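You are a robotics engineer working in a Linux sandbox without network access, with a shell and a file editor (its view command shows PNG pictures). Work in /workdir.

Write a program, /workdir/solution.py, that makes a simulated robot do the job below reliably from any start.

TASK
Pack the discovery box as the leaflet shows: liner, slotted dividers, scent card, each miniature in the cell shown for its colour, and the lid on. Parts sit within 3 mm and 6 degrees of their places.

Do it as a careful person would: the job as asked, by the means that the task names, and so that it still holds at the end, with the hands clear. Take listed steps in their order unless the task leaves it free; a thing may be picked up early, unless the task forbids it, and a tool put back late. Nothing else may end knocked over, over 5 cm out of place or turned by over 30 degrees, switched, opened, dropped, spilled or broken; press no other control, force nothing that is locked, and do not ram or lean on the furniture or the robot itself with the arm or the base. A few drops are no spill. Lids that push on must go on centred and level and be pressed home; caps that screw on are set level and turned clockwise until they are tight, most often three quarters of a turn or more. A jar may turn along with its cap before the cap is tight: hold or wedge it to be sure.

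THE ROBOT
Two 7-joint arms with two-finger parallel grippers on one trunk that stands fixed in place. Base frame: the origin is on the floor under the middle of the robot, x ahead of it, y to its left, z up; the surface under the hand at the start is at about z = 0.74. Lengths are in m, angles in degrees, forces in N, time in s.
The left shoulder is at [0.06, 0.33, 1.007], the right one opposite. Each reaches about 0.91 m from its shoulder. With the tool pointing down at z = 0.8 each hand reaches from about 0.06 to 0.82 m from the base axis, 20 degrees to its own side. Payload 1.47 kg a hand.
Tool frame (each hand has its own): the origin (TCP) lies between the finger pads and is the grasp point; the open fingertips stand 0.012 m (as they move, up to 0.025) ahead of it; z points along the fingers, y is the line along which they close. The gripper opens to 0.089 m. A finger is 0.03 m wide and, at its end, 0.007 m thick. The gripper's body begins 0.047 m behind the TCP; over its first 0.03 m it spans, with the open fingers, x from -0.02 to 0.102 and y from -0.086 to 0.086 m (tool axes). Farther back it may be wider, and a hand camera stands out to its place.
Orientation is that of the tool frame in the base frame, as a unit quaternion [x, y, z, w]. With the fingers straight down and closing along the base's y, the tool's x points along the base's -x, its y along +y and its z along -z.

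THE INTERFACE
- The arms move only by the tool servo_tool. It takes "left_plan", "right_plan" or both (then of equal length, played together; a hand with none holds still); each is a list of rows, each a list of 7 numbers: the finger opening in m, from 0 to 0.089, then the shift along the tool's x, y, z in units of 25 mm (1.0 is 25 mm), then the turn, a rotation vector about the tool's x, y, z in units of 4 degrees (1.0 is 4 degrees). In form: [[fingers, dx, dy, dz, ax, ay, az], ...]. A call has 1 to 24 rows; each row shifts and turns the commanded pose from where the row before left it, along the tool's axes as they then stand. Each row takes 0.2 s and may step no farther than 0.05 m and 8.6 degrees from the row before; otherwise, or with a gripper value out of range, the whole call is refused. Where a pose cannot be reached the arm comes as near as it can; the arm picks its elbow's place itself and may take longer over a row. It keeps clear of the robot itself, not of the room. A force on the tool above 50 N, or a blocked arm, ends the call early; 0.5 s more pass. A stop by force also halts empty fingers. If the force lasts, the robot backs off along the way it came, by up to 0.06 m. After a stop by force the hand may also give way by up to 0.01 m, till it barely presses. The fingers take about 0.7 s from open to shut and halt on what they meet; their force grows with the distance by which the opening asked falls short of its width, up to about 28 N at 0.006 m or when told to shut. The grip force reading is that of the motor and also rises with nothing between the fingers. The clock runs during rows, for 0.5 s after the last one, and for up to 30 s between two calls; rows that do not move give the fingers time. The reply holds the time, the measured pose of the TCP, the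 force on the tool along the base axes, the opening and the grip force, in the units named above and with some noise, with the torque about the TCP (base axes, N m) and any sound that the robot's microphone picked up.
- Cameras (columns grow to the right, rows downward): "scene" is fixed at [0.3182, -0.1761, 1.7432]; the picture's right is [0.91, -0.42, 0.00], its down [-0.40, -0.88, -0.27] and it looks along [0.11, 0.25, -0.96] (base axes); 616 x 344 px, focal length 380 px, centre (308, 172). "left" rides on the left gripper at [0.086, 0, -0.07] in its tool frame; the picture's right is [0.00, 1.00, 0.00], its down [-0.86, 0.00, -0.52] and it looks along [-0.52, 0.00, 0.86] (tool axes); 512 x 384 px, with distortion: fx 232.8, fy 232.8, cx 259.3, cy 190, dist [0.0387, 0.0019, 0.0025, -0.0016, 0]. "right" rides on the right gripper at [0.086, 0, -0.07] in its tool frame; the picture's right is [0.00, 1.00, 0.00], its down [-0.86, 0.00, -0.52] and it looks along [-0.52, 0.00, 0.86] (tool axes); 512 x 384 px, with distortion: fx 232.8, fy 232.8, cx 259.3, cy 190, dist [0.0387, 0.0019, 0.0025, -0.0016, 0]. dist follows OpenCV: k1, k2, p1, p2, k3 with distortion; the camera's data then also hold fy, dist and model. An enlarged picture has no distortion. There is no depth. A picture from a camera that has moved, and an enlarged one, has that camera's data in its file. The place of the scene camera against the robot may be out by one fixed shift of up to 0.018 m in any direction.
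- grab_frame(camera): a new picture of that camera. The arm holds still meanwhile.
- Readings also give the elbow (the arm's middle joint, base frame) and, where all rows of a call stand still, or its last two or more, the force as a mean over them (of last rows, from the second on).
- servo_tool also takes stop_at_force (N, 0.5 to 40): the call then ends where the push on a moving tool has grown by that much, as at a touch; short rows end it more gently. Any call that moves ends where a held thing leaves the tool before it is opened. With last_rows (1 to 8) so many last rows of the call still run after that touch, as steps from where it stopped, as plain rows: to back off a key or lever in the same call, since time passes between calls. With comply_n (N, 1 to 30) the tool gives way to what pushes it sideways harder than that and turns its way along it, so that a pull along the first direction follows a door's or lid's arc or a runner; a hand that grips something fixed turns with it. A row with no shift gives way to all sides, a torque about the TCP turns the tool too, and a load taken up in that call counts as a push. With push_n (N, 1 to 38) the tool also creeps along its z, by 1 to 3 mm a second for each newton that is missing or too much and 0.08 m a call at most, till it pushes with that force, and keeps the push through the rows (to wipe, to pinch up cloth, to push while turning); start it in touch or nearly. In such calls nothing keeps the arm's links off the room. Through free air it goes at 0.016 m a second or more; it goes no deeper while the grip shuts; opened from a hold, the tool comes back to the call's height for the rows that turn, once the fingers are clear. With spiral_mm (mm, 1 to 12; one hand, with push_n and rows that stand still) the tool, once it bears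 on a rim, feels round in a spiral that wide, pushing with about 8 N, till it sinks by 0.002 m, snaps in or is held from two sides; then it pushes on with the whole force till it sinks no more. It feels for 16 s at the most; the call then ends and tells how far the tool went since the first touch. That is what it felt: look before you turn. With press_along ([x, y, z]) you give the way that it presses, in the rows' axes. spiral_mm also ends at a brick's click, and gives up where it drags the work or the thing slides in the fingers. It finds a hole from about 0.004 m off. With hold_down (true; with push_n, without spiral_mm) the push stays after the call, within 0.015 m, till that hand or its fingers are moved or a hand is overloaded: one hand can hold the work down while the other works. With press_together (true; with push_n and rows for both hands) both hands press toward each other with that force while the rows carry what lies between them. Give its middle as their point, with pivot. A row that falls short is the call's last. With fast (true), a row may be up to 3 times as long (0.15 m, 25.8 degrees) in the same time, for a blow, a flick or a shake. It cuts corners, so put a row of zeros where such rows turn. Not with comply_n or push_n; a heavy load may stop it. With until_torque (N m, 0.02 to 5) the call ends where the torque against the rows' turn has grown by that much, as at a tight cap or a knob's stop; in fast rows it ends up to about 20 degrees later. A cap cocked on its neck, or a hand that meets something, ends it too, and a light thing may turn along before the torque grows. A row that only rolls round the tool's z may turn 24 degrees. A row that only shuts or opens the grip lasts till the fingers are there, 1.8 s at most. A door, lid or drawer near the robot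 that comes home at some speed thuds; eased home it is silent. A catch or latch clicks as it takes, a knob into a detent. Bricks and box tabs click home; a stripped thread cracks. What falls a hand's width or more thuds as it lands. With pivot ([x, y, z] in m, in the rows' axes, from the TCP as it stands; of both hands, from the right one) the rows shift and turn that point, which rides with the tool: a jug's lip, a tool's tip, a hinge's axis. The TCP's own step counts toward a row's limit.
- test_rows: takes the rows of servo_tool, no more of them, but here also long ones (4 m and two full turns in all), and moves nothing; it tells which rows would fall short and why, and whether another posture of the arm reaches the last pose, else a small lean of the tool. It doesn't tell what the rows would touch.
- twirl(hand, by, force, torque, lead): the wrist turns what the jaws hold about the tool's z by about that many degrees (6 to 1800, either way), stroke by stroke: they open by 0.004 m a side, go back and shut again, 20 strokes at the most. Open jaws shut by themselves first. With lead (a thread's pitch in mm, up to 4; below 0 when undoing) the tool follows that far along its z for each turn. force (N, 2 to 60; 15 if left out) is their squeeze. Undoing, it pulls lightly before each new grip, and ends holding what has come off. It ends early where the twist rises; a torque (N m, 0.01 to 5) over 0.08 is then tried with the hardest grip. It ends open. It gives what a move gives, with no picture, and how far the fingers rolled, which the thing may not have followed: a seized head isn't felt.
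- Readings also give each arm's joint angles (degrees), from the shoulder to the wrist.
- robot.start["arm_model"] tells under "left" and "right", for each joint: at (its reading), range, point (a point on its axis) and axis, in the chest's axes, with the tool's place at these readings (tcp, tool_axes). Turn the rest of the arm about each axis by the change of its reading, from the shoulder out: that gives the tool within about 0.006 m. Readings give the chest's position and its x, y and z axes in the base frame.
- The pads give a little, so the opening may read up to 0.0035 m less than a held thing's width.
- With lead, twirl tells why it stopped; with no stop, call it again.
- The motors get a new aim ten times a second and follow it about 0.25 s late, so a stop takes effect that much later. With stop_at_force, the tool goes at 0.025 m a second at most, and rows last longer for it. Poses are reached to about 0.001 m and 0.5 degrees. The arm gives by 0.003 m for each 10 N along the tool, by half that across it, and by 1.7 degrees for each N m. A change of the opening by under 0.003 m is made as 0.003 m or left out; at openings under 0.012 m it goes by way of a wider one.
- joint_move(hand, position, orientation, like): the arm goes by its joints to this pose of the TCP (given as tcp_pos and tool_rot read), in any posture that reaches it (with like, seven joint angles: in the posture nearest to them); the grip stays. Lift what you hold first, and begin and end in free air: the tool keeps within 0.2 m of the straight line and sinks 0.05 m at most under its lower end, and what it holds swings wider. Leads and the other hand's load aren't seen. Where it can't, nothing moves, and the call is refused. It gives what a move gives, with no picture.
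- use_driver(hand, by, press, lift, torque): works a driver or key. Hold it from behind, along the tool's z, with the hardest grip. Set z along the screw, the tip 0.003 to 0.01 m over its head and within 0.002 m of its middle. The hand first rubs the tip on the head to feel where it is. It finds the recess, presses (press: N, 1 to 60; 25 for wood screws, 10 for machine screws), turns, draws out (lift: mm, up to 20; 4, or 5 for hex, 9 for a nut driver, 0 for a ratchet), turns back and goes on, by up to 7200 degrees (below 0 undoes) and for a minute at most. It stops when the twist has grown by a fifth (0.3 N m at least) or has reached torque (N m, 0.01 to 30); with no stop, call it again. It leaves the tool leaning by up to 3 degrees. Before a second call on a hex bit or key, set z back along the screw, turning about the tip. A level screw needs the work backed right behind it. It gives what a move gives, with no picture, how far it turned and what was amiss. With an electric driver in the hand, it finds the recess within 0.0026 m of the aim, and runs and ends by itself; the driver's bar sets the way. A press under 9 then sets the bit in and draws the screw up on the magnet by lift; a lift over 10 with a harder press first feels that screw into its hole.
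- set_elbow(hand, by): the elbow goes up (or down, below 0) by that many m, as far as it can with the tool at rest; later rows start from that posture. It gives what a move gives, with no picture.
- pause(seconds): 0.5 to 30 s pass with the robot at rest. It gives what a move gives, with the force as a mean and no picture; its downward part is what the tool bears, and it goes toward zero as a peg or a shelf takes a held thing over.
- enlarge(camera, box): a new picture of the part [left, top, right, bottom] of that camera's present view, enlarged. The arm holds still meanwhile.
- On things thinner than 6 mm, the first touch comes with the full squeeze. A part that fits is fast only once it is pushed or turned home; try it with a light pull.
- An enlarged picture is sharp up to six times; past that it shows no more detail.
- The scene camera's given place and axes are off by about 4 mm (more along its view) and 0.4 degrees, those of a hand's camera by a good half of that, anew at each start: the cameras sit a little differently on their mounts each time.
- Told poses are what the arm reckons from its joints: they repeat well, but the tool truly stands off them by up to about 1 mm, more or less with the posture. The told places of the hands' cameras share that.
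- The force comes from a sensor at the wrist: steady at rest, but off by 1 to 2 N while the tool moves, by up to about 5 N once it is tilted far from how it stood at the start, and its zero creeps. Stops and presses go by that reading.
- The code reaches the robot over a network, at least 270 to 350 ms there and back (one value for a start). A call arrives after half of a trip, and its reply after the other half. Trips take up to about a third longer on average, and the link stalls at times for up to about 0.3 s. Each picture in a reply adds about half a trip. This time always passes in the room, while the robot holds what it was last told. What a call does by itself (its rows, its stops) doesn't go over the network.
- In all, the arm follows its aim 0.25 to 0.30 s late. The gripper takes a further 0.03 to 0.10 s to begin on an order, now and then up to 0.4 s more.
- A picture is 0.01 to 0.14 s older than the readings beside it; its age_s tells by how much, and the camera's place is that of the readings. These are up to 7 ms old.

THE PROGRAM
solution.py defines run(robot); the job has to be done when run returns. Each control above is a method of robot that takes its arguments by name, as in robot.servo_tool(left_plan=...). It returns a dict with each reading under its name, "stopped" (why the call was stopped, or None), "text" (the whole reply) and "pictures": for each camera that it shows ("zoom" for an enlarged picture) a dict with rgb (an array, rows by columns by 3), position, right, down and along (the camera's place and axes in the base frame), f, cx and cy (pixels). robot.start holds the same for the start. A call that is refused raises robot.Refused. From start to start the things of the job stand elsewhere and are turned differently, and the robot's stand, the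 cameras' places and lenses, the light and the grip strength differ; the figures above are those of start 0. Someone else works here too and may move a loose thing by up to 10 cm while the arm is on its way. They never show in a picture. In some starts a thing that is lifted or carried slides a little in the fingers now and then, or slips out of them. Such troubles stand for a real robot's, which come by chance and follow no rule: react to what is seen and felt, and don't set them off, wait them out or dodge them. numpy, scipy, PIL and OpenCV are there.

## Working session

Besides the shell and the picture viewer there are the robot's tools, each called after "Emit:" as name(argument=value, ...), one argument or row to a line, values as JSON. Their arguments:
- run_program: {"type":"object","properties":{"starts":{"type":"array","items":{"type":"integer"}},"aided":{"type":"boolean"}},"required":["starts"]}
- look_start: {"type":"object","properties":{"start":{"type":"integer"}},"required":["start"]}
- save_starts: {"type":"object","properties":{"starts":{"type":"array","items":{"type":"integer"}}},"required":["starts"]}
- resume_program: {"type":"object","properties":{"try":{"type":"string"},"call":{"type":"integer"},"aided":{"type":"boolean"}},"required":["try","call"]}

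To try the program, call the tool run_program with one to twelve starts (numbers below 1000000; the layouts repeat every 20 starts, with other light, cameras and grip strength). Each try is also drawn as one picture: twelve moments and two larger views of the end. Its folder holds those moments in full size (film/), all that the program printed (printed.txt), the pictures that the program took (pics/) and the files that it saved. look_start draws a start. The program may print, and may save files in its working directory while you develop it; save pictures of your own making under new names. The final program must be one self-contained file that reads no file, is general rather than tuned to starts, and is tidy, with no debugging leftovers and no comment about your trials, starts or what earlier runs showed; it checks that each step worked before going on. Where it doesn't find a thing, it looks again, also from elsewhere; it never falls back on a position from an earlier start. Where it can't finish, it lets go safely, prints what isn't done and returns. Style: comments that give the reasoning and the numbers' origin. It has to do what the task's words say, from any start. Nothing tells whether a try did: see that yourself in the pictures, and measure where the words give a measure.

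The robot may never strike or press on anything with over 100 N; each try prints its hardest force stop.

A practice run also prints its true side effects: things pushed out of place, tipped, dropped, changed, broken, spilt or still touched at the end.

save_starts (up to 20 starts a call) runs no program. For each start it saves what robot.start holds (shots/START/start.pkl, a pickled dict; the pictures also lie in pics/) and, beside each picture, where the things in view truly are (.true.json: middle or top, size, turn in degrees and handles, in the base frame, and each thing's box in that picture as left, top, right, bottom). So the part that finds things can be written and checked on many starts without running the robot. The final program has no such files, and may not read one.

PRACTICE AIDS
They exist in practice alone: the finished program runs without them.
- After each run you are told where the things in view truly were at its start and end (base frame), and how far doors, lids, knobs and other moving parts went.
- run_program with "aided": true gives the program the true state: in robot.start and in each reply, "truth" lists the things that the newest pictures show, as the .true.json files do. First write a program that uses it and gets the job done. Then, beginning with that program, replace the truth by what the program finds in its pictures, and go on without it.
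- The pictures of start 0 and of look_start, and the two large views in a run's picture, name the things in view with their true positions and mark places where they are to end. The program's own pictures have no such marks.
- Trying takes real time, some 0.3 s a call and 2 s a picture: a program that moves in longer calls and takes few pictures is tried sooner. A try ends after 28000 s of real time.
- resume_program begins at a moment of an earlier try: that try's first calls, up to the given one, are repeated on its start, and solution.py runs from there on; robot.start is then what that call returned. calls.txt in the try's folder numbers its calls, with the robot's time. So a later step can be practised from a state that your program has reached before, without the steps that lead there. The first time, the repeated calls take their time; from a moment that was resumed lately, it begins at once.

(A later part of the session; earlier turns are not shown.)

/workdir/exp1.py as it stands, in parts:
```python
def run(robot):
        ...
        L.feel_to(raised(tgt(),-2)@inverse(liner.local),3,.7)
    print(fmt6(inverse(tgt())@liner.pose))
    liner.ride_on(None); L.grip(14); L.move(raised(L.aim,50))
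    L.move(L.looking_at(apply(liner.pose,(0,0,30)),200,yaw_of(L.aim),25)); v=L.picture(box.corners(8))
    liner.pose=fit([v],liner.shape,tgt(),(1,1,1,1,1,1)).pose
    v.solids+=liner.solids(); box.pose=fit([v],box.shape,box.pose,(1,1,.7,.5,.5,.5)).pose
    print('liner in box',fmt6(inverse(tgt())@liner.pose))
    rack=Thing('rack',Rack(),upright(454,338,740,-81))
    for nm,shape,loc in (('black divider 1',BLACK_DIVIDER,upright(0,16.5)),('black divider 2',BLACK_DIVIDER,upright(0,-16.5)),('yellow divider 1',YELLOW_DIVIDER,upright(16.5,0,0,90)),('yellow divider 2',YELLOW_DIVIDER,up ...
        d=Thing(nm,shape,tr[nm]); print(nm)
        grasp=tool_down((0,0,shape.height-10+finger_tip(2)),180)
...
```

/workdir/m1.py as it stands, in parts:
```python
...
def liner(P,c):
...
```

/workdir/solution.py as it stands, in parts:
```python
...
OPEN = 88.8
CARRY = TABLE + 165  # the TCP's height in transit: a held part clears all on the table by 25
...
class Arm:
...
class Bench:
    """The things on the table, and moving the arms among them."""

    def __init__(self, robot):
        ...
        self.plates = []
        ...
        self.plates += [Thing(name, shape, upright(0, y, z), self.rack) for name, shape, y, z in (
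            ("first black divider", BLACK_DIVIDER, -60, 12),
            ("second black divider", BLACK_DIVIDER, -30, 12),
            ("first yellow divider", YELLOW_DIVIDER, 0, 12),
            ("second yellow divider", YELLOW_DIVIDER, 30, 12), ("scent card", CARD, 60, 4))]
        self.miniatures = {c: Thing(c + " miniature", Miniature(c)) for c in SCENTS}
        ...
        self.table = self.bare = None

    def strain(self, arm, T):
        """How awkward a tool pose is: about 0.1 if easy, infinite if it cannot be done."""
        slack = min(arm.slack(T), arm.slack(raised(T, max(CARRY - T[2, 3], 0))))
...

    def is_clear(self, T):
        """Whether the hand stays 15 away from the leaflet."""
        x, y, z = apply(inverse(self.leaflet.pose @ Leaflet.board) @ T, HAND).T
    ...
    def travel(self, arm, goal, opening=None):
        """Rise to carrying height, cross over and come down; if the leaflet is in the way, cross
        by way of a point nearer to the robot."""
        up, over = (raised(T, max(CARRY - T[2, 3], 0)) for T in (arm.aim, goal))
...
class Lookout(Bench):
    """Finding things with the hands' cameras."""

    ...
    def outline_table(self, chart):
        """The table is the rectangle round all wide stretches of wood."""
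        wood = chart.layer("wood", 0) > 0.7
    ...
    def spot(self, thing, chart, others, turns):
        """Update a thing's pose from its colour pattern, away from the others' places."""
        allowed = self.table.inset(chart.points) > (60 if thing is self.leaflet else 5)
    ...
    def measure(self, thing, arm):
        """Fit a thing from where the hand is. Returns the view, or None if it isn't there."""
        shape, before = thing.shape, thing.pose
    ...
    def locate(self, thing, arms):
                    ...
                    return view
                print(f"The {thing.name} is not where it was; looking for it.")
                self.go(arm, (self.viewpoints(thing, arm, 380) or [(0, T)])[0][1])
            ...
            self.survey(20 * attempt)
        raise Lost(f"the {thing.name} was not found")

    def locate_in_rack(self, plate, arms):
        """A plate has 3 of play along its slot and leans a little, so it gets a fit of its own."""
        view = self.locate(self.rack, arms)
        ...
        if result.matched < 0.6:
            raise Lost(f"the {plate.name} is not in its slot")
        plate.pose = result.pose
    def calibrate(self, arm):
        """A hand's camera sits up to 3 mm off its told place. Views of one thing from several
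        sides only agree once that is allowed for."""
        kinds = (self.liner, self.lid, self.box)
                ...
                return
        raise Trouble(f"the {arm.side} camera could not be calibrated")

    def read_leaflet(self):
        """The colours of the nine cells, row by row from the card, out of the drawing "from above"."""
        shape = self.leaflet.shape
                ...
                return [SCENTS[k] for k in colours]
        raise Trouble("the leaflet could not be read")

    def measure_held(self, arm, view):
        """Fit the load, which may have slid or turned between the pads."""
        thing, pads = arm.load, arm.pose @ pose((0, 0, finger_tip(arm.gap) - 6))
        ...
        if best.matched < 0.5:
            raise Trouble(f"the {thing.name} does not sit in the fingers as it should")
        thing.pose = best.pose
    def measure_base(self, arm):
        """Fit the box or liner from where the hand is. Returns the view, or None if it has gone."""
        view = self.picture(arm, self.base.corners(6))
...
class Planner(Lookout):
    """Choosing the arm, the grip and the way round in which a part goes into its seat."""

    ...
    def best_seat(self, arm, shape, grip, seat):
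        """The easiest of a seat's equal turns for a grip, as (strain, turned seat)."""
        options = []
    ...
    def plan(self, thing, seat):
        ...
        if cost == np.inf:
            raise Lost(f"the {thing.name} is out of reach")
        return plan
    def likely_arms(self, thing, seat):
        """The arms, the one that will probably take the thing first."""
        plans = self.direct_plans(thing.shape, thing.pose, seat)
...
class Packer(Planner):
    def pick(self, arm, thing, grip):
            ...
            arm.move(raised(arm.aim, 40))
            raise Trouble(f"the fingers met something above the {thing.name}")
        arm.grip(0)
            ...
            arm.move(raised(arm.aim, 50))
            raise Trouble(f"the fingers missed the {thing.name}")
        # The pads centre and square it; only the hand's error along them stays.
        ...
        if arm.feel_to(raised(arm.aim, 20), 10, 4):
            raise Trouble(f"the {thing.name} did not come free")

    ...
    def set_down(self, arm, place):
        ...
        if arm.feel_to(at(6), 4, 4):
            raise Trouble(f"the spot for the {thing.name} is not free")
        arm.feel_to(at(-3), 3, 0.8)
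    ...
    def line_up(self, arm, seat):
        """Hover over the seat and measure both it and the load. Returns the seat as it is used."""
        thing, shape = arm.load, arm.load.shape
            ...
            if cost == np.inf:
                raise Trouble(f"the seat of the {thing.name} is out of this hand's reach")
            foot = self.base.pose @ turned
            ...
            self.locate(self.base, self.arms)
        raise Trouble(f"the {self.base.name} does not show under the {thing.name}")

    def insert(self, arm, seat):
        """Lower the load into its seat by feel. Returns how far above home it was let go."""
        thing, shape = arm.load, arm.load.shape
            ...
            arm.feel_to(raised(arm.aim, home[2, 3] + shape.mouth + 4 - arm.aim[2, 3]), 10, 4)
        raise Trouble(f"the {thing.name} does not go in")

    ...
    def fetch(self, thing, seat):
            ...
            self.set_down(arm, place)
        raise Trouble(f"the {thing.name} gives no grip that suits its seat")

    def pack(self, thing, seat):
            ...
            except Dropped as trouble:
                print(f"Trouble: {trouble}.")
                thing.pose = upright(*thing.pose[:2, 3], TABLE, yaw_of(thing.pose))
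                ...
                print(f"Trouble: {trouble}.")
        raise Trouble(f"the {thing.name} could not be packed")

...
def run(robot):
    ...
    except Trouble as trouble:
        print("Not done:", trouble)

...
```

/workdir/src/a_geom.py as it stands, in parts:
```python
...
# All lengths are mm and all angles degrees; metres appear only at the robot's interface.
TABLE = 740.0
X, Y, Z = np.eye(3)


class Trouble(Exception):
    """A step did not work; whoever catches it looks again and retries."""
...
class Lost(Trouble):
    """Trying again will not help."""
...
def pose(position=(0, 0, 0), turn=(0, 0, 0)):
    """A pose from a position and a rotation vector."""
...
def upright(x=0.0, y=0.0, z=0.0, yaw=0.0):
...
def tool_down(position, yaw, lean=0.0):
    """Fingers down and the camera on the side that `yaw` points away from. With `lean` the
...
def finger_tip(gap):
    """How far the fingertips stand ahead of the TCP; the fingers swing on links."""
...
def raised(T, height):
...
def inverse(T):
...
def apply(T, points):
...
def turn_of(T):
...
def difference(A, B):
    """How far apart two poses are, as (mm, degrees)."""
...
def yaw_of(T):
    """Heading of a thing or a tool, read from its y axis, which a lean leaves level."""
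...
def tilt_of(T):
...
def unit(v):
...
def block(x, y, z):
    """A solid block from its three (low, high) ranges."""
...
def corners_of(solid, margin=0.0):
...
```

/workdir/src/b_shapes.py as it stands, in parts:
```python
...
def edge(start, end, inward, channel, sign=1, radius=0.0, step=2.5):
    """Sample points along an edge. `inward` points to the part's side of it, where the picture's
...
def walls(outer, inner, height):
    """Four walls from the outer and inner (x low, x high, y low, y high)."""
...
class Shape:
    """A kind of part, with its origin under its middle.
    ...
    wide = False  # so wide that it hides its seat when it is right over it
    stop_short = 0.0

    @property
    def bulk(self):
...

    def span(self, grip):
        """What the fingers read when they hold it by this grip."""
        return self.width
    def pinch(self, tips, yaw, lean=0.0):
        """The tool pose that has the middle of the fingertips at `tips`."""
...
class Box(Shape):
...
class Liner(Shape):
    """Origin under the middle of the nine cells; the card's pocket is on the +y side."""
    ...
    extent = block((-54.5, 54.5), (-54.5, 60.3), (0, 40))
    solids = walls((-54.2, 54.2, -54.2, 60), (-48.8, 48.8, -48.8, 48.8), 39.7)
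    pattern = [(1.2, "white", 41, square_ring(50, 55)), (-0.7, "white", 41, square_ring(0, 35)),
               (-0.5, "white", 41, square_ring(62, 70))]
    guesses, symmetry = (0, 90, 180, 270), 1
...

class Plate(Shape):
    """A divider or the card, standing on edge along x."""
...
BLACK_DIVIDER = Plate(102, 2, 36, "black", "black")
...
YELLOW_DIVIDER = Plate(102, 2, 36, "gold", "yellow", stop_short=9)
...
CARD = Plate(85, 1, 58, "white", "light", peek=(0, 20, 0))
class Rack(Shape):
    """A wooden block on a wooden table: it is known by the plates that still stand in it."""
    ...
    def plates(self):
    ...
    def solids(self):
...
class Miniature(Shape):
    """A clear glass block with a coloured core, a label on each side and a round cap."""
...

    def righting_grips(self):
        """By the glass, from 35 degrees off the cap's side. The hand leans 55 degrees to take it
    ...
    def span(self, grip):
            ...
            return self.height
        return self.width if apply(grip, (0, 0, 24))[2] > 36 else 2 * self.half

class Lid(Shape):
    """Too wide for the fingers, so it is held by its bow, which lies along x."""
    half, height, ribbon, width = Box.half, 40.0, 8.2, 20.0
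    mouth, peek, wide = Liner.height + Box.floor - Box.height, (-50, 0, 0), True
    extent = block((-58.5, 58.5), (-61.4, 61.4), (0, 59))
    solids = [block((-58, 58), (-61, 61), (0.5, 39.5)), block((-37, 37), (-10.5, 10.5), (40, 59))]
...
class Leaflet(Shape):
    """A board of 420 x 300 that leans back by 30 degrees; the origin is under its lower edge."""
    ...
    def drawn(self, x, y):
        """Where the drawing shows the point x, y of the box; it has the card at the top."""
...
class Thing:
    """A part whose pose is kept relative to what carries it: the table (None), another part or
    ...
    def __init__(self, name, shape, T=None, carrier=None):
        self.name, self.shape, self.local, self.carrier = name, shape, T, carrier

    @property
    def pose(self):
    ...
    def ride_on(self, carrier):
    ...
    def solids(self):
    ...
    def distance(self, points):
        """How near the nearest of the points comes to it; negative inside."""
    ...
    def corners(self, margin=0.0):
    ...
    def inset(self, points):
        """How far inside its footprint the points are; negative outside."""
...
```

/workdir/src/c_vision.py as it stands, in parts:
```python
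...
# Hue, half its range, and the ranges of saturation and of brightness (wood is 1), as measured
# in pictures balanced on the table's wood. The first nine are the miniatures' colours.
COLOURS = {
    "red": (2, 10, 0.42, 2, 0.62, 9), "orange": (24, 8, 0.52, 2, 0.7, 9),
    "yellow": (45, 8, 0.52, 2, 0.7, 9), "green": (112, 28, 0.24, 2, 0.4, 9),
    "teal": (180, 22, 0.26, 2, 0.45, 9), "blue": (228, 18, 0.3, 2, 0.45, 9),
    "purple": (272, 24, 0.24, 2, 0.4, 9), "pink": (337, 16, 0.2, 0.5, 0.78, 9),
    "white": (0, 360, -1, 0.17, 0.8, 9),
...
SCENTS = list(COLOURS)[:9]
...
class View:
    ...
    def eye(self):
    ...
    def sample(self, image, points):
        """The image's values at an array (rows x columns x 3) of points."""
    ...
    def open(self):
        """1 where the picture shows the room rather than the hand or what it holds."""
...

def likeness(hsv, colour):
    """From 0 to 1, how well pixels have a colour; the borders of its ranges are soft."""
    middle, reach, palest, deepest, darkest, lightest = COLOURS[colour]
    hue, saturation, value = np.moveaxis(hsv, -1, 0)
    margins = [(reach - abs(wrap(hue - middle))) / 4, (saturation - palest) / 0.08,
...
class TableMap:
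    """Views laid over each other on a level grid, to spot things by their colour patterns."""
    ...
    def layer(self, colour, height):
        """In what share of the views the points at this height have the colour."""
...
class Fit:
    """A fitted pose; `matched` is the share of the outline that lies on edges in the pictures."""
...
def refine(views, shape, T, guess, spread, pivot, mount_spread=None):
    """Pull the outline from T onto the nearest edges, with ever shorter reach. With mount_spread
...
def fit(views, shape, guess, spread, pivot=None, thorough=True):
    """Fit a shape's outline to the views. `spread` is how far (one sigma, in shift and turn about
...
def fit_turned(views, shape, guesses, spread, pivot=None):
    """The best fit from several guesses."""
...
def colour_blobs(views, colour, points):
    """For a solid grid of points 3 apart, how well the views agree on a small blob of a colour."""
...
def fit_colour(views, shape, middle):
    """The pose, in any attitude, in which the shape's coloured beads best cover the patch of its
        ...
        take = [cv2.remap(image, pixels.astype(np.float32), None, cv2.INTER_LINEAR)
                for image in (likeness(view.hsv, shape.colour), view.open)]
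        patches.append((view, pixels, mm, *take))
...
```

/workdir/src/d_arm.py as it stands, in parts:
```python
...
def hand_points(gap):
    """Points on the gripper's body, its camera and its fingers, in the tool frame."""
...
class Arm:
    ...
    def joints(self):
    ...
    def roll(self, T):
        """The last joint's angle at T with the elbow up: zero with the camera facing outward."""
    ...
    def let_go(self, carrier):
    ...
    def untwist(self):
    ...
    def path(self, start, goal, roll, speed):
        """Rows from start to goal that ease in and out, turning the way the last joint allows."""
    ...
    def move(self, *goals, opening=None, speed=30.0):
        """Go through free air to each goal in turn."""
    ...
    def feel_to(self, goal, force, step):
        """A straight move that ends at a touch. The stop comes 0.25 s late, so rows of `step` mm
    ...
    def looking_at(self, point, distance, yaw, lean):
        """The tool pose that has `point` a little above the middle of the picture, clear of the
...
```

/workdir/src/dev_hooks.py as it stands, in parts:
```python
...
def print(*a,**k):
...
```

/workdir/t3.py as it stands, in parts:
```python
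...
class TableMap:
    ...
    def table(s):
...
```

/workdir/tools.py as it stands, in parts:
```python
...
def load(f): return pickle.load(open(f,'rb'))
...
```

```bash
cd /workdir && python3 - <<'E'
import re
p='src/b_shapes.py'; s=open(p).read()
a=s.index('    def righting_grips(self):'); b=s.index('    def span(self, grip):\n        if abs(grip[2, 1])')
s=s[:a]+'''    def fallen_grips(self):
        """Across the glass from all round, across the cap, or from end to end. When it lies, the
        lower corner of the fingertips stays 5 or more over what it lies on."""
        grips = []
        for yaw, lean in itertools.product(range(0, 360, 90), (0, 30, 55, 90, 125, -35, -65, -90, -145)):
            past_axis = np.sign(lean) * max(7.5 - 15 * abs(np.cos(np.radians(lean))), -3)
            grips.append(upright(yaw=yaw) @ self.pinch((-past_axis, 0, self.middle - 1), 0, lean))
            if abs(lean) == 90:
                grips += [self.pinch((0, 0, self.height - 3), yaw + turn, lean) @ pose((0, 0, 6))
                          for turn in (0, 45)]
                grips.append(self.pinch((0, 0, self.height / 2), yaw, lean) @ upright(0, 0, 8, 90))
        return grips

'''+s[b:]
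s=s.replace('''        return self.width if apply(grip, (0, 0, 24))[2] > 36 else 2 * self.half''','''        return self.width if apply(grip, (0, 0, finger_tip(20)))[2] > 36 else 2 * self.half''')
s=s.replace('''    solids = walls((-54.2, 54.2, -54.2, 60), (-48.8, 48.8, -48.8, 48.8), 39.7)
''','''    solids = walls((-54.2, 54.2, -54.2, 60), (-48.8, 48.8, -48.8, 48.8), 39.7)
    bulk = [extent]
''')
open(p,'w').write(s)

p='src/c_vision.py'; s=open(p).read()
s=s.replace('''def likeness(hsv, colour):
    """From 0 to 1, how well pixels have a colour; the borders of its ranges are soft."""
    middle, reach, palest, deepest, darkest, lightest = COLOURS[colour]
''','''def likeness(hsv, colour, shaded=False):
    """From 0 to 1, how well pixels have a colour; the borders of its ranges are soft. The ranges
    are for faces that look up; `shaded` lets in flanks too, except where they would be just grey."""
    middle, reach, palest, deepest, darkest, lightest = COLOURS[colour]
    darkest *= 1 if not shaded else 0.75 if colour == "white" else 0.4
''')
open(p,'w').write(s)
E
cat > src/e_job.py <<'E'
# ---------------------------------------------------------------- the bench: what is where

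def cheapest(options):
    """Of tuples that begin with a cost, the one with the lowest."""
    return min(options, key=lambda option: option[0], default=(np.inf,))


class Bench:
    """The things on the table, and moving the arms among them."""

    def __init__(self, robot):
        self.arms = self.left, self.right = Arm(robot, "left"), Arm(robot, "right")
        self.leaflet, self.lid = Thing("leaflet", Leaflet()), Thing("lid", Lid())
        self.box, self.liner = Thing("box", Box()), Thing("liner", Liner())
        self.plates = []
        self.rack = Thing("rack", Rack(self.plates))
        self.plates += [Thing(name, shape, upright(0, y, z), self.rack) for name, shape, y, z in (
            ("first black divider", BLACK_DIVIDER, -60, 12),
            ("second black divider", BLACK_DIVIDER, -30, 12),
            ("first yellow divider", YELLOW_DIVIDER, 0, 12),
            ("second yellow divider", YELLOW_DIVIDER, 30, 12), ("scent card", CARD, 60, 4))]
        self.miniatures = {c: Thing(c + " miniature", Miniature(c)) for c in SCENTS}
        # In this order they are spotted: what is found first rules out its place for the rest.
        self.things = [self.leaflet, self.lid, self.box, self.rack, self.liner,
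                       *self.miniatures.values(), *self.plates]
        self.base = self.box  # what the next part is set into or onto
        self.table = self.bare = None

    def around(self, thing):
        """The other things whose places are known and that no hand holds."""
        return [other for other in self.things
                if other is not thing and other.local is not None and other.carrier not in self.arms]

    def strain(self, arm, T):
        """How awkward a tool pose is: about 0.1 if easy, infinite if it cannot be done."""
        lean = 180 - tilt_of(T)
        slack = min(arm.slack(T), arm.slack(raised(T, max(CARRY - T[2, 3], 0))))
        if slack < 6 or lean > 80 or abs(arm.roll(T)) > 150 or not self.is_clear(T):
            return np.inf
        # What stands beyond our table is unknown, so a low hand should not hang over its edge.
        hand = apply(T, hand_points(OPEN))
        overhang = -self.table.inset(hand[hand[:, 2] < TABLE + 140]).min(initial=0)
        across = max(-arm.mirror * T[1, 3], 0)
        return (arm.roll(T) / 130) ** 4 + 8 / slack + overhang / 30 + across / 300

    def effort(self, arm, thing, T, grip):
        """The strain of gripping a thing at T, and more the nearer the hand comes to all else."""
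        tool = T @ grip
        hand = apply(tool, hand_points(thing.shape.span(grip) + 8))
        if 180 - tilt_of(tool) > 62 or hand[:, 2].min() < TABLE + 2:
            return np.inf
        cost = self.strain(arm, tool)
        if cost < np.inf and thing not in self.plates:
            room = min(other.distance(hand) for other in self.around(thing))
            cost += np.interp(room, (-10, 0, 3, 10), (40, 6, 1, 0))
        return cost

    def is_clear(self, T):
        """Whether the hand stays 15 away from the leaflet."""
        x, y, z = apply(inverse(self.leaflet.pose @ Leaflet.board) @ T, hand_points(OPEN)).T
        return not np.any((abs(x) < 225) & (y > -15) & (z < 315))

    def go(self, arm, goal, opening=None):
        """Take an arm somewhere over the table, with the other one out of its way. An arm that
        has wound itself up to a joint's limit gets there from its rest posture."""
        for other in self.arms:
            if other is not arm or (arm.twist > 150 and not arm.load):
                self.park(other)
        try:
            self.travel(arm, goal, opening)
        except Short:
            self.park(arm, force=True)
            self.travel(arm, goal, opening)

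    def travel(self, arm, goal, opening=None):
        """Rise to carrying height, cross over and come down; if the leaflet is in the way, cross
        by way of a point nearer to the robot."""
        up, over = (raised(T, max(CARRY - T[2, 3], 0)) for T in (arm.aim, goal))
        route = [up, over, goal]
        if self.table and not all(map(self.is_clear, arm.path(up, over, arm.joints[6], 30)[0])):
            nearer = up.copy()
            nearer[:3, 3] = (self.leaflet.pose[0, 3] - 200, (up[1, 3] + over[1, 3]) / 2, CARRY + 40)
            route.insert(1, nearer)
        arm.move(*route, opening=opening)

    def park(self, arm, force=False):
        if difference(arm.aim, arm.rest)[0] > 10:
            try:
                self.travel(arm, arm.rest)
            except Short:
                if arm.pose[2, 3] < CARRY + 60:  # too low for a move by the joints
                    raise
                force = True
            force = force or arm.twist > 90
        if force:
            arm.untwist()


class Lookout(Bench):
    """Finding things with the hands' cameras."""

    def picture(self, arm, points=None):
        view = arm.picture(points)
        view.solids += arm.load.solids() if arm.load else []
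        return view

    def overview(self, shift=0.0):
        """Views that cover the whole table, taken with the free hands."""
        views = []
        for arm in self.arms:
            if not arm.load:
                m = arm.mirror
                for x, y, lean in ((380, 270, 20), (630, 250, 30), (460 + 40 * m, 0, 30 + 5 * m)):
                    self.go(arm, tool_down((x - shift, y * m, TABLE + 330), 180, lean), OPEN)
                    views.append(arm.picture())
        return views

    def survey(self, shift=0.0):
        """Spot all that stands on the table before the work begins."""
        chart = TableMap(self.overview(shift), *WORKPLACE)
        self.outline_table(chart)
        loose = [thing for thing in self.things if thing.carrier is None]
        for i, thing in enumerate(loose):
            self.spot(thing, chart, loose[:i], thing.shape.turns)
        return [thing.name for thing in loose if thing.local is None]

    def outline_table(self, chart):
        """The table is the rectangle round all wide stretches of wood."""
        wood = chart.layer("wood", 0) > 0.7
        wide = ndimage.binary_opening(wood, np.ones((21, 21)))
        middle, size, yaw = cv2.minAreaRect(chart.points[wide][:, :2].astype(np.float32))
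        self.table = Thing("table", Shape(), upright(*middle, TABLE, yaw))
        self.table.shape.extent = block(*(np.array([-0.5, 0.5]) * s for s in (*size, 0)))
        self.bare = chart.points[ndimage.distance_transform_edt(wood) * chart.cell > 40][::23]

    def spot(self, thing, chart, others, turns):
        """Update a thing's pose from its colour pattern, away from the others' places."""
        allowed = self.table.inset(chart.points) > (60 if thing is self.leaflet else 5)
        for other in others:
            if other is not thing and other.local is not None and other.carrier is None:
                allowed &= other.inset(chart.points) < -8
        T, score = chart.spot(thing.shape, allowed, turns)
        if score < 0.3:
            return False
        thing.pose = raised(T, 1 + (Box.floor if self.box.carrier is thing else 0))
        return True

    def spot_near(self, thing, view, radius, turns):
        middle, reach = thing.pose[:2, 3], radius + np.abs(thing.shape.extent[:, 0]).max() + 40
        before = thing.pose
        if self.spot(thing, TableMap([view], middle - reach, middle + reach), self.things[:5], turns) \
                and np.linalg.norm(thing.pose[:2, 3] - middle) < radius:
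            return True
        thing.pose = before
        return False

    def viewpoints(self, point, arm, distance):
        """Tool poses for looking at a point, as (strain, pose). Upright or leaning by 55, the
        camera looks down at 27 degrees off the vertical."""
        found = []
        for yaw, lean in itertools.product(range(0, 360, 30), (0, 55)):
            T = arm.looking_at(point, distance + 0.8 * lean, yaw, lean)
            found.append((self.strain(arm, T) + lean / 100, T))
        return [option for option in found if option[0] < np.inf]

    def look_round(self, point, distance, radius, count):
        """Views of a point from several sides, by the free hand that gets round it best."""
        def ease(arm):
            return sum(1 / (1 + cost) for cost, _ in self.viewpoints(point, arm, distance))
        arm = max((arm for arm in self.arms if not arm.load), key=ease)
        views, options = [], self.viewpoints(point, arm, distance)

        def likeness_of_ray(T):
            return max((unit(apply(T, arm.mount[:3, 3]) - point) @ unit(view.eye - point)
                        for view in views), default=0)
        while options and len(views) < count:
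            _, T = cheapest((cost + 12 * likeness_of_ray(T) + difference(T, arm.aim)[1] / 300, T)
                            for cost, T in options)
            self.go(arm, T, OPEN)
            views.append(arm.picture(point + corners_of(np.zeros((2, 3)), radius)))
        return views

    def measure(self, thing, arm):
        """Fit a thing from where the hand is. Returns the view, or None if it isn't there."""
        shape, before = thing.shape, thing.pose
        view = self.picture(arm, thing.corners(25))
        turns = shape.turns if shape.symmetry == 4 else yaw_of(before) + np.arange(-8, 9, 2)
        self.spot_near(thing, view, 25, turns)  # glare may hide its colour; then start from before
        best = fit_turned([view], shape, [thing.pose @ upright(yaw=turn) for turn in shape.guesses],
                          shape.spread)
        thing.pose = best.pose if best.merit > 0.6 else before
        return view if best.merit > 0.6 else None

    def look_at(self, thing, arms, distance, tried=()):
        """Take the first arm that can to an easy, untried viewpoint. Returns the arm, or None."""
        cost, *choice = cheapest(
            (cost + rank + sum(difference(T, old)[1] < 45 for old in tried), arm, T)
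            for rank, arm in enumerate(arms) if not arm.load
            for cost, T in self.viewpoints(thing.middle, arm, distance))
        if cost == np.inf:
            return None
        self.go(*choice, OPEN)
        return choice[0]

    def locate(self, thing, arms):
        """Measure a large thing from close by. If it is not where it was, look round there from
        higher up, and then over the whole table. Returns the close view."""
        tried = []
        for attempt in range(5):
            arm = self.look_at(thing, arms, 250, tried)
            if arm:
                tried.append(arm.aim)
                view = self.measure(thing, arm)
                if view:
                    return view
                print(f"The {thing.name} is not where it was; looking for it.")
                self.look_at(thing, [arm], 380)
                if attempt != 2 and self.spot_near(thing, self.picture(arm), 150, thing.shape.turns):
                    continue
            chart = TableMap(self.overview(20 * attempt), *WORKPLACE)
            self.spot(thing, chart, self.things[:5], thing.shape.turns)
        raise Lost(f"the {thing.name} was not found")

    def locate_in_rack(self, plate, arms):
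        """A plate has 3 of play along its slot and leans a little, so it gets a fit of its own."""
        view = self.locate(self.rack, arms)
        view.solids += [(self.rack.pose, Rack.extent)]
        view.solids += [solid for other in self.plates if other is not plate
                        and other.carrier is self.rack for solid in other.solids()]
        result = fit([view], plate.shape, plate.pose, (1.5, 0.5, 0.2, 1.5, 0.2, 0.7),
                     plate.pose @ upright(z=12))
        if result.matched < 0.6:
            raise Lost(f"the {plate.name} is not in its slot")
        plate.pose = result.pose

    def locate_miniature(self, thing, arms):
        """One view is enough for a miniature that still stands where it stood. Any other is
        sought by its colour, first nearby and then all over the table, in any attitude."""
        if thing.settled:
            arm = self.look_at(thing, arms, 200)
            if arm and self.measure(thing, arm):
                return
            print(f"The {thing.name} is not as it was; looking for it.")
        elif self.examine(thing, thing.middle, self.look_round(thing.middle, 210, 60, 1)):
            return
        for attempt in range(3):
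            if attempt == 0:
                views = self.look_round(thing.middle, 340, 300, 3)
                region = thing.middle[:2] - 200, thing.middle[:2] + 200
            else:
                views, region = self.overview(40 * attempt - 40), WORKPLACE
            for point in self.blobs(thing, views, region, 3):
                if self.examine(thing, point):
                    return
        raise Lost(f"the {thing.name} was not found")

    def blobs(self, thing, views, region, count):
        """The likeliest places of a miniature by its colour; none on the leaflet's drawings or
        inside another miniature."""
        axes = [np.arange(low, high, 3.0) for low, high in zip((*region[0], TABLE), (*region[1], TABLE + 95))]
        points = np.stack(np.meshgrid(*axes, indexing="ij"), -1)
        score = colour_blobs(views, thing.shape.colour, points)
        score[(self.table.inset(points) < 0) | (self.leaflet.inset(points) > 10)] = 0
        for other in self.miniatures.values():
            if other is not thing:
                score[np.linalg.norm(points - other.middle, axis=-1) < 20] = 0
        for _ in range(count):
            if score.max() > 0.03:
                point = points.reshape(-1, 3)[score.argmax()]
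                score[np.linalg.norm(points - point, axis=-1) < 45] = 0
                yield point

    def examine(self, thing, point, views=None):
        """Look at a place from three sides and fit the miniature there, if it is there."""
        if views is not None and not list(self.blobs(thing, 2 * views, (point[:2] - 25, point[:2] + 25), 1)):
            return False
        views = self.look_round(point, 210, 55, 3)
        result = fit_fallen(views, thing.shape, point) if len(views) == 3 else Fit(None)
        if result.merit > 0.6:
            thing.pose, thing.settled = result.pose, tilt_of(result.pose) < 5 and result.pose[2, 3] < TABLE + 5
        return result.merit > 0.6

    def calibrate(self, arm):
        """A hand's camera sits up to 3 mm off its told place. Views of one thing from several
        sides only agree once that is allowed for."""
        def ease(thing):
            return sum(cost < 1 for cost, _ in self.viewpoints(thing.middle, arm, 250))
        for thing in sorted((self.liner, self.lid, self.box), key=ease, reverse=True):
            views, used = [self.locate(thing, [arm])], [arm.aim]
            for _ in range(3):
                _, T = cheapest((30 * cost - min(difference(T, old)[1] for old in used), T)
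                                for cost, T in self.viewpoints(thing.middle, arm, 250))
                self.go(arm, T)
                used.append(T)
                views.append(self.picture(arm, thing.corners(10)))
            spread = np.array((3, 3, 1, 1, 1, 2), float)
            start = fit(views, thing.shape, thing.pose, spread, thorough=False).pose
            result = refine(views, thing.shape, start, thing.pose, spread, thing.pose,
                            mount_spread=(2.5, 2.5, 2.5, 0.05, 0.05, 0.05))
            if result.matched > 0.85:
                thing.pose, arm.mount_error = result.pose, inverse(views[0].told) @ views[0].pose
                return
        raise Trouble(f"the {arm.side} camera could not be calibrated")

    def read_leaflet(self):
        """The colours of the nine cells, row by row from the card, out of the drawing "from above"."""
        shape = self.leaflet.shape
        for yaw, lean in ((0, 75), (15, 68), (-15, 68), (0, 55)):
            middle = apply(self.leaflet.pose, shape.drawn(0, 0))
            heading = yaw_of(self.leaflet.pose) - 90 + yaw
            arm = min(self.arms, key=lambda a: self.strain(a, a.looking_at(middle, 300, heading, lean)))
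            self.go(arm, arm.looking_at(middle, 300, heading, lean))
            view = arm.picture(middle + corners_of(np.zeros((2, 3)), 45))
            frame = fit([view], shape, self.leaflet.pose, (4, 4, 1, 0.3, 0.3, 1),
                        upright(*middle, yaw_of(self.leaflet.pose)))
            # Each dot is a cap 14 wide; the paper beside the drawing is the reference for white.
            spots = [[shape.drawn(x + dx, y - Liner.offset + dy) for dx in (-2, 2) for dy in (-2, 2)]
                     for x, y in CELLS]
            paper = [[shape.drawn(x, y) for x in (-75, 75) for y in (-30, 30)]]
            rgb = np.median(view.sample(view.smooth, apply(frame.pose, spots + paper)), 1)
            hsv = cv2.cvtColor((1.2 * rgb[None, :9] / rgb[9]).astype(np.float32), cv2.COLOR_RGB2HSV)
            match = np.array([likeness(hsv[0], colour) for colour in SCENTS]).T
            cells, colours = optimize.linear_sum_assignment(-match)
            if frame.matched > 0.7 and np.sort(match[cells, colours])[1] > 0.5:
                return [SCENTS[k] for k in colours]
        raise Trouble("the leaflet could not be read")

    def measure_held(self, arm, view):
        """Fit the load, which may have slid or turned between the pads."""
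        thing, pads = arm.load, arm.pose @ pose((0, 0, finger_tip(arm.gap) - 6))
        view.solids = arm.solids()
        spread = np.array([1.2, 0.6, 1.2, 0.3, 1.2, 1.5 if thing.shape.symmetry == 4 else 0.4])
        best = fit([view], thing.shape, thing.pose, spread, pads)
        if best.matched < 0.8:
            wider = fit([view], thing.shape, thing.pose, spread * (3, 1, 3, 1, 4, 2), pads)
            best = wider if wider.matched > best.matched + 0.05 else best
        if best.matched < 0.5:
            raise Trouble(f"the {thing.name} does not sit in the fingers as it should")
        thing.pose = best.pose

    def measure_base(self, arm):
        """Fit the box or liner from where the hand is. Returns the view, or None if it has gone."""
        view = self.picture(arm, self.base.corners(6))
        view.solids += [solid for thing in self.things if thing.carrier is self.base
                        for solid in thing.solids()]
        result = fit([view], self.base.shape, self.base.pose, (1.5, 1.5, 0.7, 0.5, 0.5, 0.8))
        if result.matched > 0.6:
            self.base.pose = result.pose
            return view
        return None


class Planner(Lookout):
    """Choosing the arm, the grip and the way round in which a part goes into its seat."""

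    def best_seat(self, arm, shape, grip, seat):
        """The easiest of a seat's equal turns for a grip, as (strain, turned seat)."""
        options = []
        for k in range(shape.symmetry):
            turned = seat @ upright(yaw=360 * k / shape.symmetry)
            cost = self.strain(arm, self.base.pose @ turned @ grip)
            if isinstance(shape, Miniature):
                # Next to the card there is room only for fingers that close along it.
                across = abs((turned @ grip)[1, 1])
                cost += np.inf if seat[1, 3] > 30 and across > 0.3 else across * (1 - across) * 4
            options.append((cost, turned))
        return cheapest(options)

    def direct_plans(self, thing, T, seat):
        """All ways to take a thing from T to a seat in one go, as (cost, arm, grip). A lean adds
        reach, but beyond 20 degrees the fingers would not clear the cells."""
        for arm, lean in itertools.product(self.arms, thing.shape.leans[:3]):
            for grip in thing.shape.grips(lean):
                cost = self.effort(arm, thing, T, grip)
                if cost < np.inf:
                    yield cost + self.best_seat(arm, thing.shape, grip, seat)[0] + (lean / 10) ** 2, arm, grip

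    def free_spots(self, thing, count):
        """Places of bare wood with room for a thing and the fingers; those first that both arms
        reach well."""
        room = np.abs(thing.shape.extent).max() * 1.2 + 15
        spots = self.bare[self.table.inset(self.bare) > room]
        for other in self.around(thing):
            spots = spots[other.inset(spots) < -room]
        chosen = []
        for spot in spots[np.argsort(np.linalg.norm(spots - (450, 0, TABLE), axis=1))]:
            if len(chosen) < count and all(np.linalg.norm(spot - other) > 45 for other in chosen):
                chosen.append(spot)
        return chosen

    def relay_plans(self, thing, grips, attitudes, onward):
        """Ways to set a thing down on a free spot for a new grip, as (cost, arm, grip, place).
        onward(place) is what the rest will cost from there."""
        picks = sorted(((self.effort(arm, thing, thing.pose, grip) + extra, arm, grip)
                        for arm in self.arms for extra, grip in grips), key=lambda pick: pick[0])
        for spot, heading in itertools.product(self.free_spots(thing, 8), range(0, 360, 45)):
            for equals in attitudes:
                places = [upright(*spot, heading) @ attitude for attitude in equals]
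                cost, *plan = cheapest((cost + self.effort(arm, thing, place, grip), arm, grip, place)
                                       for cost, arm, grip in picks[:16] if cost < np.inf
                                       for place in places)
                if cost < np.inf:
                    yield cost + onward(places[0]), *plan

    def plan(self, thing, seat):
        """Which arm takes a thing by which grip, and the place on the table where it has to be
        set down for a new grip (None if it can go straight to its seat)."""
        shape = thing.shape
        if isinstance(shape, Miniature) and tilt_of(thing.pose) > 12:
            # It is stood up at once if a grip allows that, else first laid down a better way round.
            def onward(place):
                return 0 if tilt_of(place) < 1 else 4 + min(
                    self.effort(arm, thing, place, grip) for arm in self.arms
                    for grip in shape.fallen_grips() if grip[2, 2] < -0.5)
            plans = list(self.relay_plans(
                thing, [(0, grip) for grip in shape.fallen_grips()],
                [[np.eye(4)], [shape.lying @ upright(yaw=90 * k) for k in range(4)]], onward))
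        else:
            plans = [(*plan, None) for plan in self.direct_plans(thing, thing.pose, seat)]
            if cheapest(plans)[0] > 2.5 and not isinstance(shape, Plate):
                @cache
                def from_spot(x, y):
                    return 2 + cheapest(self.direct_plans(thing, upright(x, y, TABLE), seat))[0]
                plans += self.relay_plans(
                    thing, [(lean / 50, grip) for lean in shape.leans for grip in shape.grips(lean)],
                    [[np.eye(4)]], lambda place: from_spot(*place[:2, 3]))
        cost, *plan = cheapest(plans)
        if cost == np.inf:
            raise Lost(f"the {thing.name} is out of reach")
        return plan

    def likely_arms(self, thing, seat):
        """The arms, the one that will probably take the thing first."""
        plans = list(self.direct_plans(thing, thing.pose, seat))
        return sorted(self.arms, key=lambda arm: min(
            [cost for cost, by, _ in plans if by is arm]
            + [9 + np.linalg.norm(thing.pose[:3, 3] - arm.shoulder)]))


# ---------------------------------------------------------------- the job

# The seats leave 0.5 to 1 of play, about what the arm errs by: where it is blocked, try beside.
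NUDGES = ((0, 0), (0, 0), (0.8, 0), (-0.8, 0), (0, 0.8), (0, -0.8), (1.3, 1.3), (-1.3, -1.3),
          (1.3, -1.3), (-1.3, 1.3))


class Packer(Planner):
    def pick(self, arm, thing, grip):
        """Come down with the fingers 4.5 clear on each side, shut them and lift."""
        T, width = thing.pose @ grip, thing.shape.span(grip)
        up = unit(Z - T[2, 1] * T[:3, 1])  # as near to the vertical as the pads allow
        top = max(thing.corners()[:, 2].max(), TABLE + 62)  # nothing else stands higher than that
        hover = max(top + 8 - apply(T, hand_points(OPEN if width > 50 else width))[:, 2].min(), 20)
        self.go(arm, pose(hover * up) @ T, opening=width + 9)
        thing.settled = False
        if arm.feel_to(T, 4, 2.5) > 2:
            arm.move(pose(hover * up) @ T)
            raise Trouble(f"the fingers met something above the {thing.name}")
        arm.grip(0)
        if not -3.5 < arm.gap - width < 1.5 or arm.gap < 0.5:
            arm.grip(max(arm.gap, width) + 8)
            arm.move(pose(hover * up) @ T)
            raise Trouble(f"the fingers missed the {thing.name}")
        # The pads centre and square it; only the hand's error along them stays.
        error = inverse(arm.pose) @ T
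        thing.local = pose(error[:3, 3] * (1, 0, 1), turn_of(error) * Y) @ inverse(grip)
        thing.carrier, arm.load, arm.load_width = arm, thing, arm.gap
        if arm.feel_to(raised(arm.aim, 20), 10, 4):
            raise Trouble(f"the {thing.name} did not come free")

    def release(self, arm, carrier):
        arm.let_go(carrier)
        arm.grip(arm.gap + 6.5)
        arm.move(raised(arm.aim, 30))

    def set_down(self, arm, place):
        thing = arm.load

        def at(height):
            return raised(place, height) @ inverse(thing.local)
        self.go(arm, at(70))
        if arm.feel_to(at(8), 4, 4):
            arm.move(at(70))
            self.bare = self.bare[np.linalg.norm(self.bare - place[:3, 3], axis=1) > 70]
            raise Trouble(f"the spot for the {thing.name} is not free")
        arm.feel_to(at(-8), 3, 0.8)
        self.release(arm, None)
        thing.pose, thing.settled = place, tilt_of(place) < 1

    def put_aside(self, arm):
        """Set the load down, the way it hangs, on whatever free spot the hand reaches."""
        thing, grip = arm.load, inverse(arm.load.local)
        attitudes = [np.eye(4)]
        if isinstance(thing.shape, Miniature):
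            attitudes += [thing.shape.lying @ upright(yaw=90 * k) for k in range(4)]
        cost, *place = cheapest(
            (self.effort(arm, thing, place, grip) + tilt_of(place) / 30, place)
            for spot in self.free_spots(thing, 12) for heading in range(0, 360, 30)
            for place in upright(*spot, heading) @ attitudes)
        if cost == np.inf:
            raise Lost(f"there is no room to set the {thing.name} down")
        self.set_down(arm, *place)

    def line_up(self, arm, seat):
        """Hover over the seat and measure both it and the load. Returns the seat as it is used."""
        thing, shape = arm.load, arm.load.shape
        for _ in range(3):
            cost, turned = self.best_seat(arm, shape, inverse(thing.local), seat)
            if cost == np.inf:
                raise Trouble(f"the seat of the {thing.name} is out of this hand's reach")

            def hover():  # 10 over the card's top
                foot = self.base.pose @ turned
                return raised(foot, TABLE + 72 - foot[2, 3]) @ inverse(thing.local)
            self.go(arm, hover() @ pose(shape.peek))
            view = self.measure_base(arm)
            if view:
                if not shape.wide:
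                    near = apply(thing.local, corners_of(shape.extent, 6))
                    view = arm.picture(apply(arm.pose, [*near[near[:, 0] > -30], (0, 0, 10)]))
                self.measure_held(arm, view)
                arm.move(hover())
                return turned
            self.locate(self.base, self.arms)
        raise Trouble(f"the {self.base.name} does not show under the {thing.name}")

    def insert(self, arm, seat):
        """Lower the load into its seat by feel. Returns how far above home it was let go."""
        thing, shape = arm.load, arm.load.shape
        for nudge in NUDGES:
            turned = self.line_up(arm, seat)
            home = self.base.pose @ upright(*nudge) @ turned @ inverse(thing.local)
            arm.move(raised(home, shape.mouth + 4))
            arm.move(raised(home, shape.mouth + 3))
            if not (arm.feel_to(raised(home, shape.mouth - 6), 4, 0.8)
                    or arm.feel_to(raised(home, max(shape.stop_short, 4)), 5, 2) > 1.5):
                if not shape.stop_short:
                    arm.feel_to(raised(home, -6), shape.push, 0.7)
                height = arm.pose[2, 3] - home[2, 3]
                # The mat lies 4 under the box's floor: without a floor the box has been moved.
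                if height > -3 and (shape.wide or self.measure_base(arm)):
                    self.release(arm, self.base)
                    thing.local = turned
                    return height
            arm.feel_to(raised(arm.aim, home[2, 3] + shape.mouth + 4 - arm.aim[2, 3]), 10, 4)
        raise Trouble(f"the {thing.name} does not go in")

    def press(self, arm, plate):
        """Push a plate home with shut fingers. Returns how far above home it stays."""
        T = plate.pose @ tool_down((0, 0, plate.shape.height + finger_tip(0)), 0)
        T = min((T @ upright(yaw=yaw) for yaw in (0, 180)), key=lambda t: difference(t, arm.aim)[1])
        arm.move(raised(T, 16), opening=0)
        arm.feel_to(raised(T, -6), 5, 1)
        height = arm.pose[2, 3] - T[2, 3]
        arm.move(raised(T, 30))
        return height

    def is_home(self, thing, seat):
        """Whether a thing is within 2.5 mm and 5 degrees of its seat, one way round or another."""
        turns = range(0, 360, 360 // thing.shape.symmetry)
        return any(np.all(np.less(difference(thing.pose, self.base.pose @ seat @ upright(yaw=turn)),
                                  (2.5, 5))) for turn in turns)

    def fetch(self, thing, seat):
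        """Find a thing and take it, with a grip that will do for its seat. Returns the arm, or
        None if the thing is found in its seat."""
        for _ in range(5):
            arms = self.likely_arms(thing, seat)
            if thing in self.plates:
                self.locate_in_rack(thing, arms)
            elif isinstance(thing.shape, Miniature):
                self.locate_miniature(thing, arms)
            else:
                self.locate(thing, arms)
            if self.is_home(thing, seat):
                thing.ride_on(self.base)
                return None
            arm, grip, place = self.plan(thing, seat)
            self.pick(arm, thing, grip)
            if place is None:
                return arm
            self.set_down(arm, place)
        raise Trouble(f"the {thing.name} gives no grip that suits its seat")

    def pack(self, thing, seat):
        slot = thing.local
        for _ in range(8):
            try:
                if thing.carrier in self.arms and thing not in self.plates:
                    self.put_aside(thing.carrier)
                arm = thing.carrier if thing.carrier in self.arms else self.fetch(thing, seat)
                height = self.insert(arm, seat) if arm else 0
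                if thing in self.plates[:4] and height > 2:
                    height = self.press(arm, thing)
                if height > 2.5:
                    raise Lost(f"the {thing.name} stands {height:.0f} mm proud")
                return
            except Dropped as trouble:
                print(f"Trouble: {trouble}.")
                thing.pose = upright(*thing.pose[:2, 3], TABLE, yaw_of(thing.pose))
                if thing in self.plates:
                    thing.carrier, thing.local = self.rack, slot
            except Lost:
                raise
            except Trouble as trouble:
                print(f"Trouble: {trouble}.")
        raise Trouble(f"the {thing.name} could not be packed")

    def prepare(self):
        """Find everything, read the leaflet and calibrate. Returns the cells' colours."""
        for arm in self.arms[::-1]:
            self.park(arm)
        if self.survey() and self.survey(40) and (missing := self.survey(-40)):
            raise Lost(f"not found: {', '.join(missing)}")
        colours = self.read_leaflet()
        for arm in self.arms[::-1]:
            self.calibrate(arm)
        return colours

    def work(self):
        colours = self.prepare()
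        self.locate(self.box, self.arms)
        # The box takes the liner either way round; the card's side goes where it is easy to reach.
        seats = [upright(yaw=yaw) @ upright(0, -Liner.offset, Box.floor) for yaw in (0, 180)]
        self.pack(self.liner, min(seats, key=lambda seat: min(
            self.strain(self.left, self.box.pose @ seat @ upright(0, 56) @ grip) for grip in CARD.grips(0))))
        self.liner.ride_on(None)
        self.box.ride_on(self.liner)
        self.base = self.liner
        half = Liner.pitch / 2
        for plate, seat in zip(self.plates, (upright(0, half), upright(0, -half), upright(half, yaw=90),
                                             upright(-half, yaw=90), upright(0, np.mean(Liner.pocket)))):
            self.pack(plate, seat)
        for colour, cell in zip(colours, CELLS):
            self.pack(self.miniatures[colour], upright(*cell))
        self.pack(self.lid, upright(0, Liner.offset, Box.height - Box.floor))
        for arm in self.arms:
            self.park(arm)


def run(robot):
    try:
        Packer(robot).work()
    except Trouble as trouble:
        print("Not done:", trouble)
E
python3 - <<'E'
p='/workdir/src/a_geom.py'; s=open(p).read()
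s=s.replace("TABLE = 740.0\n","TABLE = 740.0\nWORKPLACE = (150, -650), (1000, 550)  # corners of all that either hand can reach or see well\n")
open(p,'w').write(s)
p='/workdir/src/b_shapes.py'; s=open(p).read()
s=s.replace("    stop_short = 0.0\n","    stop_short = 0.0\n    push = 3.0  # N with which it is set home\n")
s=s.replace('''    mouth, peek, wide = Liner.height + Box.floor - Box.height, (-50, 0, 0), True
''','''    mouth, peek, wide, push = Liner.height + Box.floor - Box.height, (-50, 0, 0), True, 10.0
''')
s=s.replace('''class Plate(Shape):''','''CELLS = [(x * Liner.pitch, y * Liner.pitch) for y in (1, 0, -1) for x in (-1, 0, 1)]


class Plate(Shape):''')
s=s.replace('''        self.name, self.shape, self.local, self.carrier = name, shape, T, carrier
''','''        self.name, self.shape, self.local, self.carrier = name, shape, T, carrier
        self.settled = True  # it stands on the table as far as is known
''')
open(p,'w').write(s)
p='/workdir/src/c_vision.py'; s=open(p).read()
s+='''
def fit_fallen(views, shape, point):
    T, share = fit_colour(views, shape, point)
    return fit_turned(views, shape, [T @ upright(yaw=y) for y in shape.guesses], (2.5, 2.5, 2.5, 6, 6, 6), T @ upright(z=25))

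'''
s=s.replace("for image in (likeness(view.hsv, shape.colour), view.open)]","for image in (likeness(view.hsv, shape.colour, True), view.open)]")
open(p,'w').write(s)
E
python3 t11.py
```

```text
 [0.53, -1.48, -0.46, 0.02, -0.03, -0.0]
locate bo
orange [568. -75. 755.] 0.29388446 0.20940685272216797
   [566.2 -78.4 760.9] [-0.06 -0.08  0.99] 0.66 2.0124053955078125
   [571.  -74.3 754.5] [-0.23  0.    0.97] [-0.17  0.16] 0.54 296 3.456334352493286
blue [535. -69. 782.] 0.46163106 0.18398618698120117
   [533.7 -69.1 785.2] [0.12 0.2  0.97] 0.7 2.0706820487976074
   [531.8 -71.7 768.8] [-0.    0.04  1.  ] [-0.03  0.03] 0.71 342 3.528662919998169
orange [571. -72. 761.] 0.14209953 0.1850283145904541
   [568.2 -79.3 767.3] [ 0.    0.67 -0.75] 0.43 2.0755722522735596
   [561.9 -77.2 768.3] [-0.02  0.72 -0.69] [-0.42  0.58] 0.34 204 3.760711431503296
blue [532. -69. 794.] 0.17885625 0.17746710777282715
   [533.6 -70.3 782.2] [ 0.11 -0.13  0.99] 0.7 2.038174629211426
   [532.1 -71.3 781.2] [ 0.25 -0.16  0.96] [-0.2   0.22] 0.44 200 3.598505735397339
```

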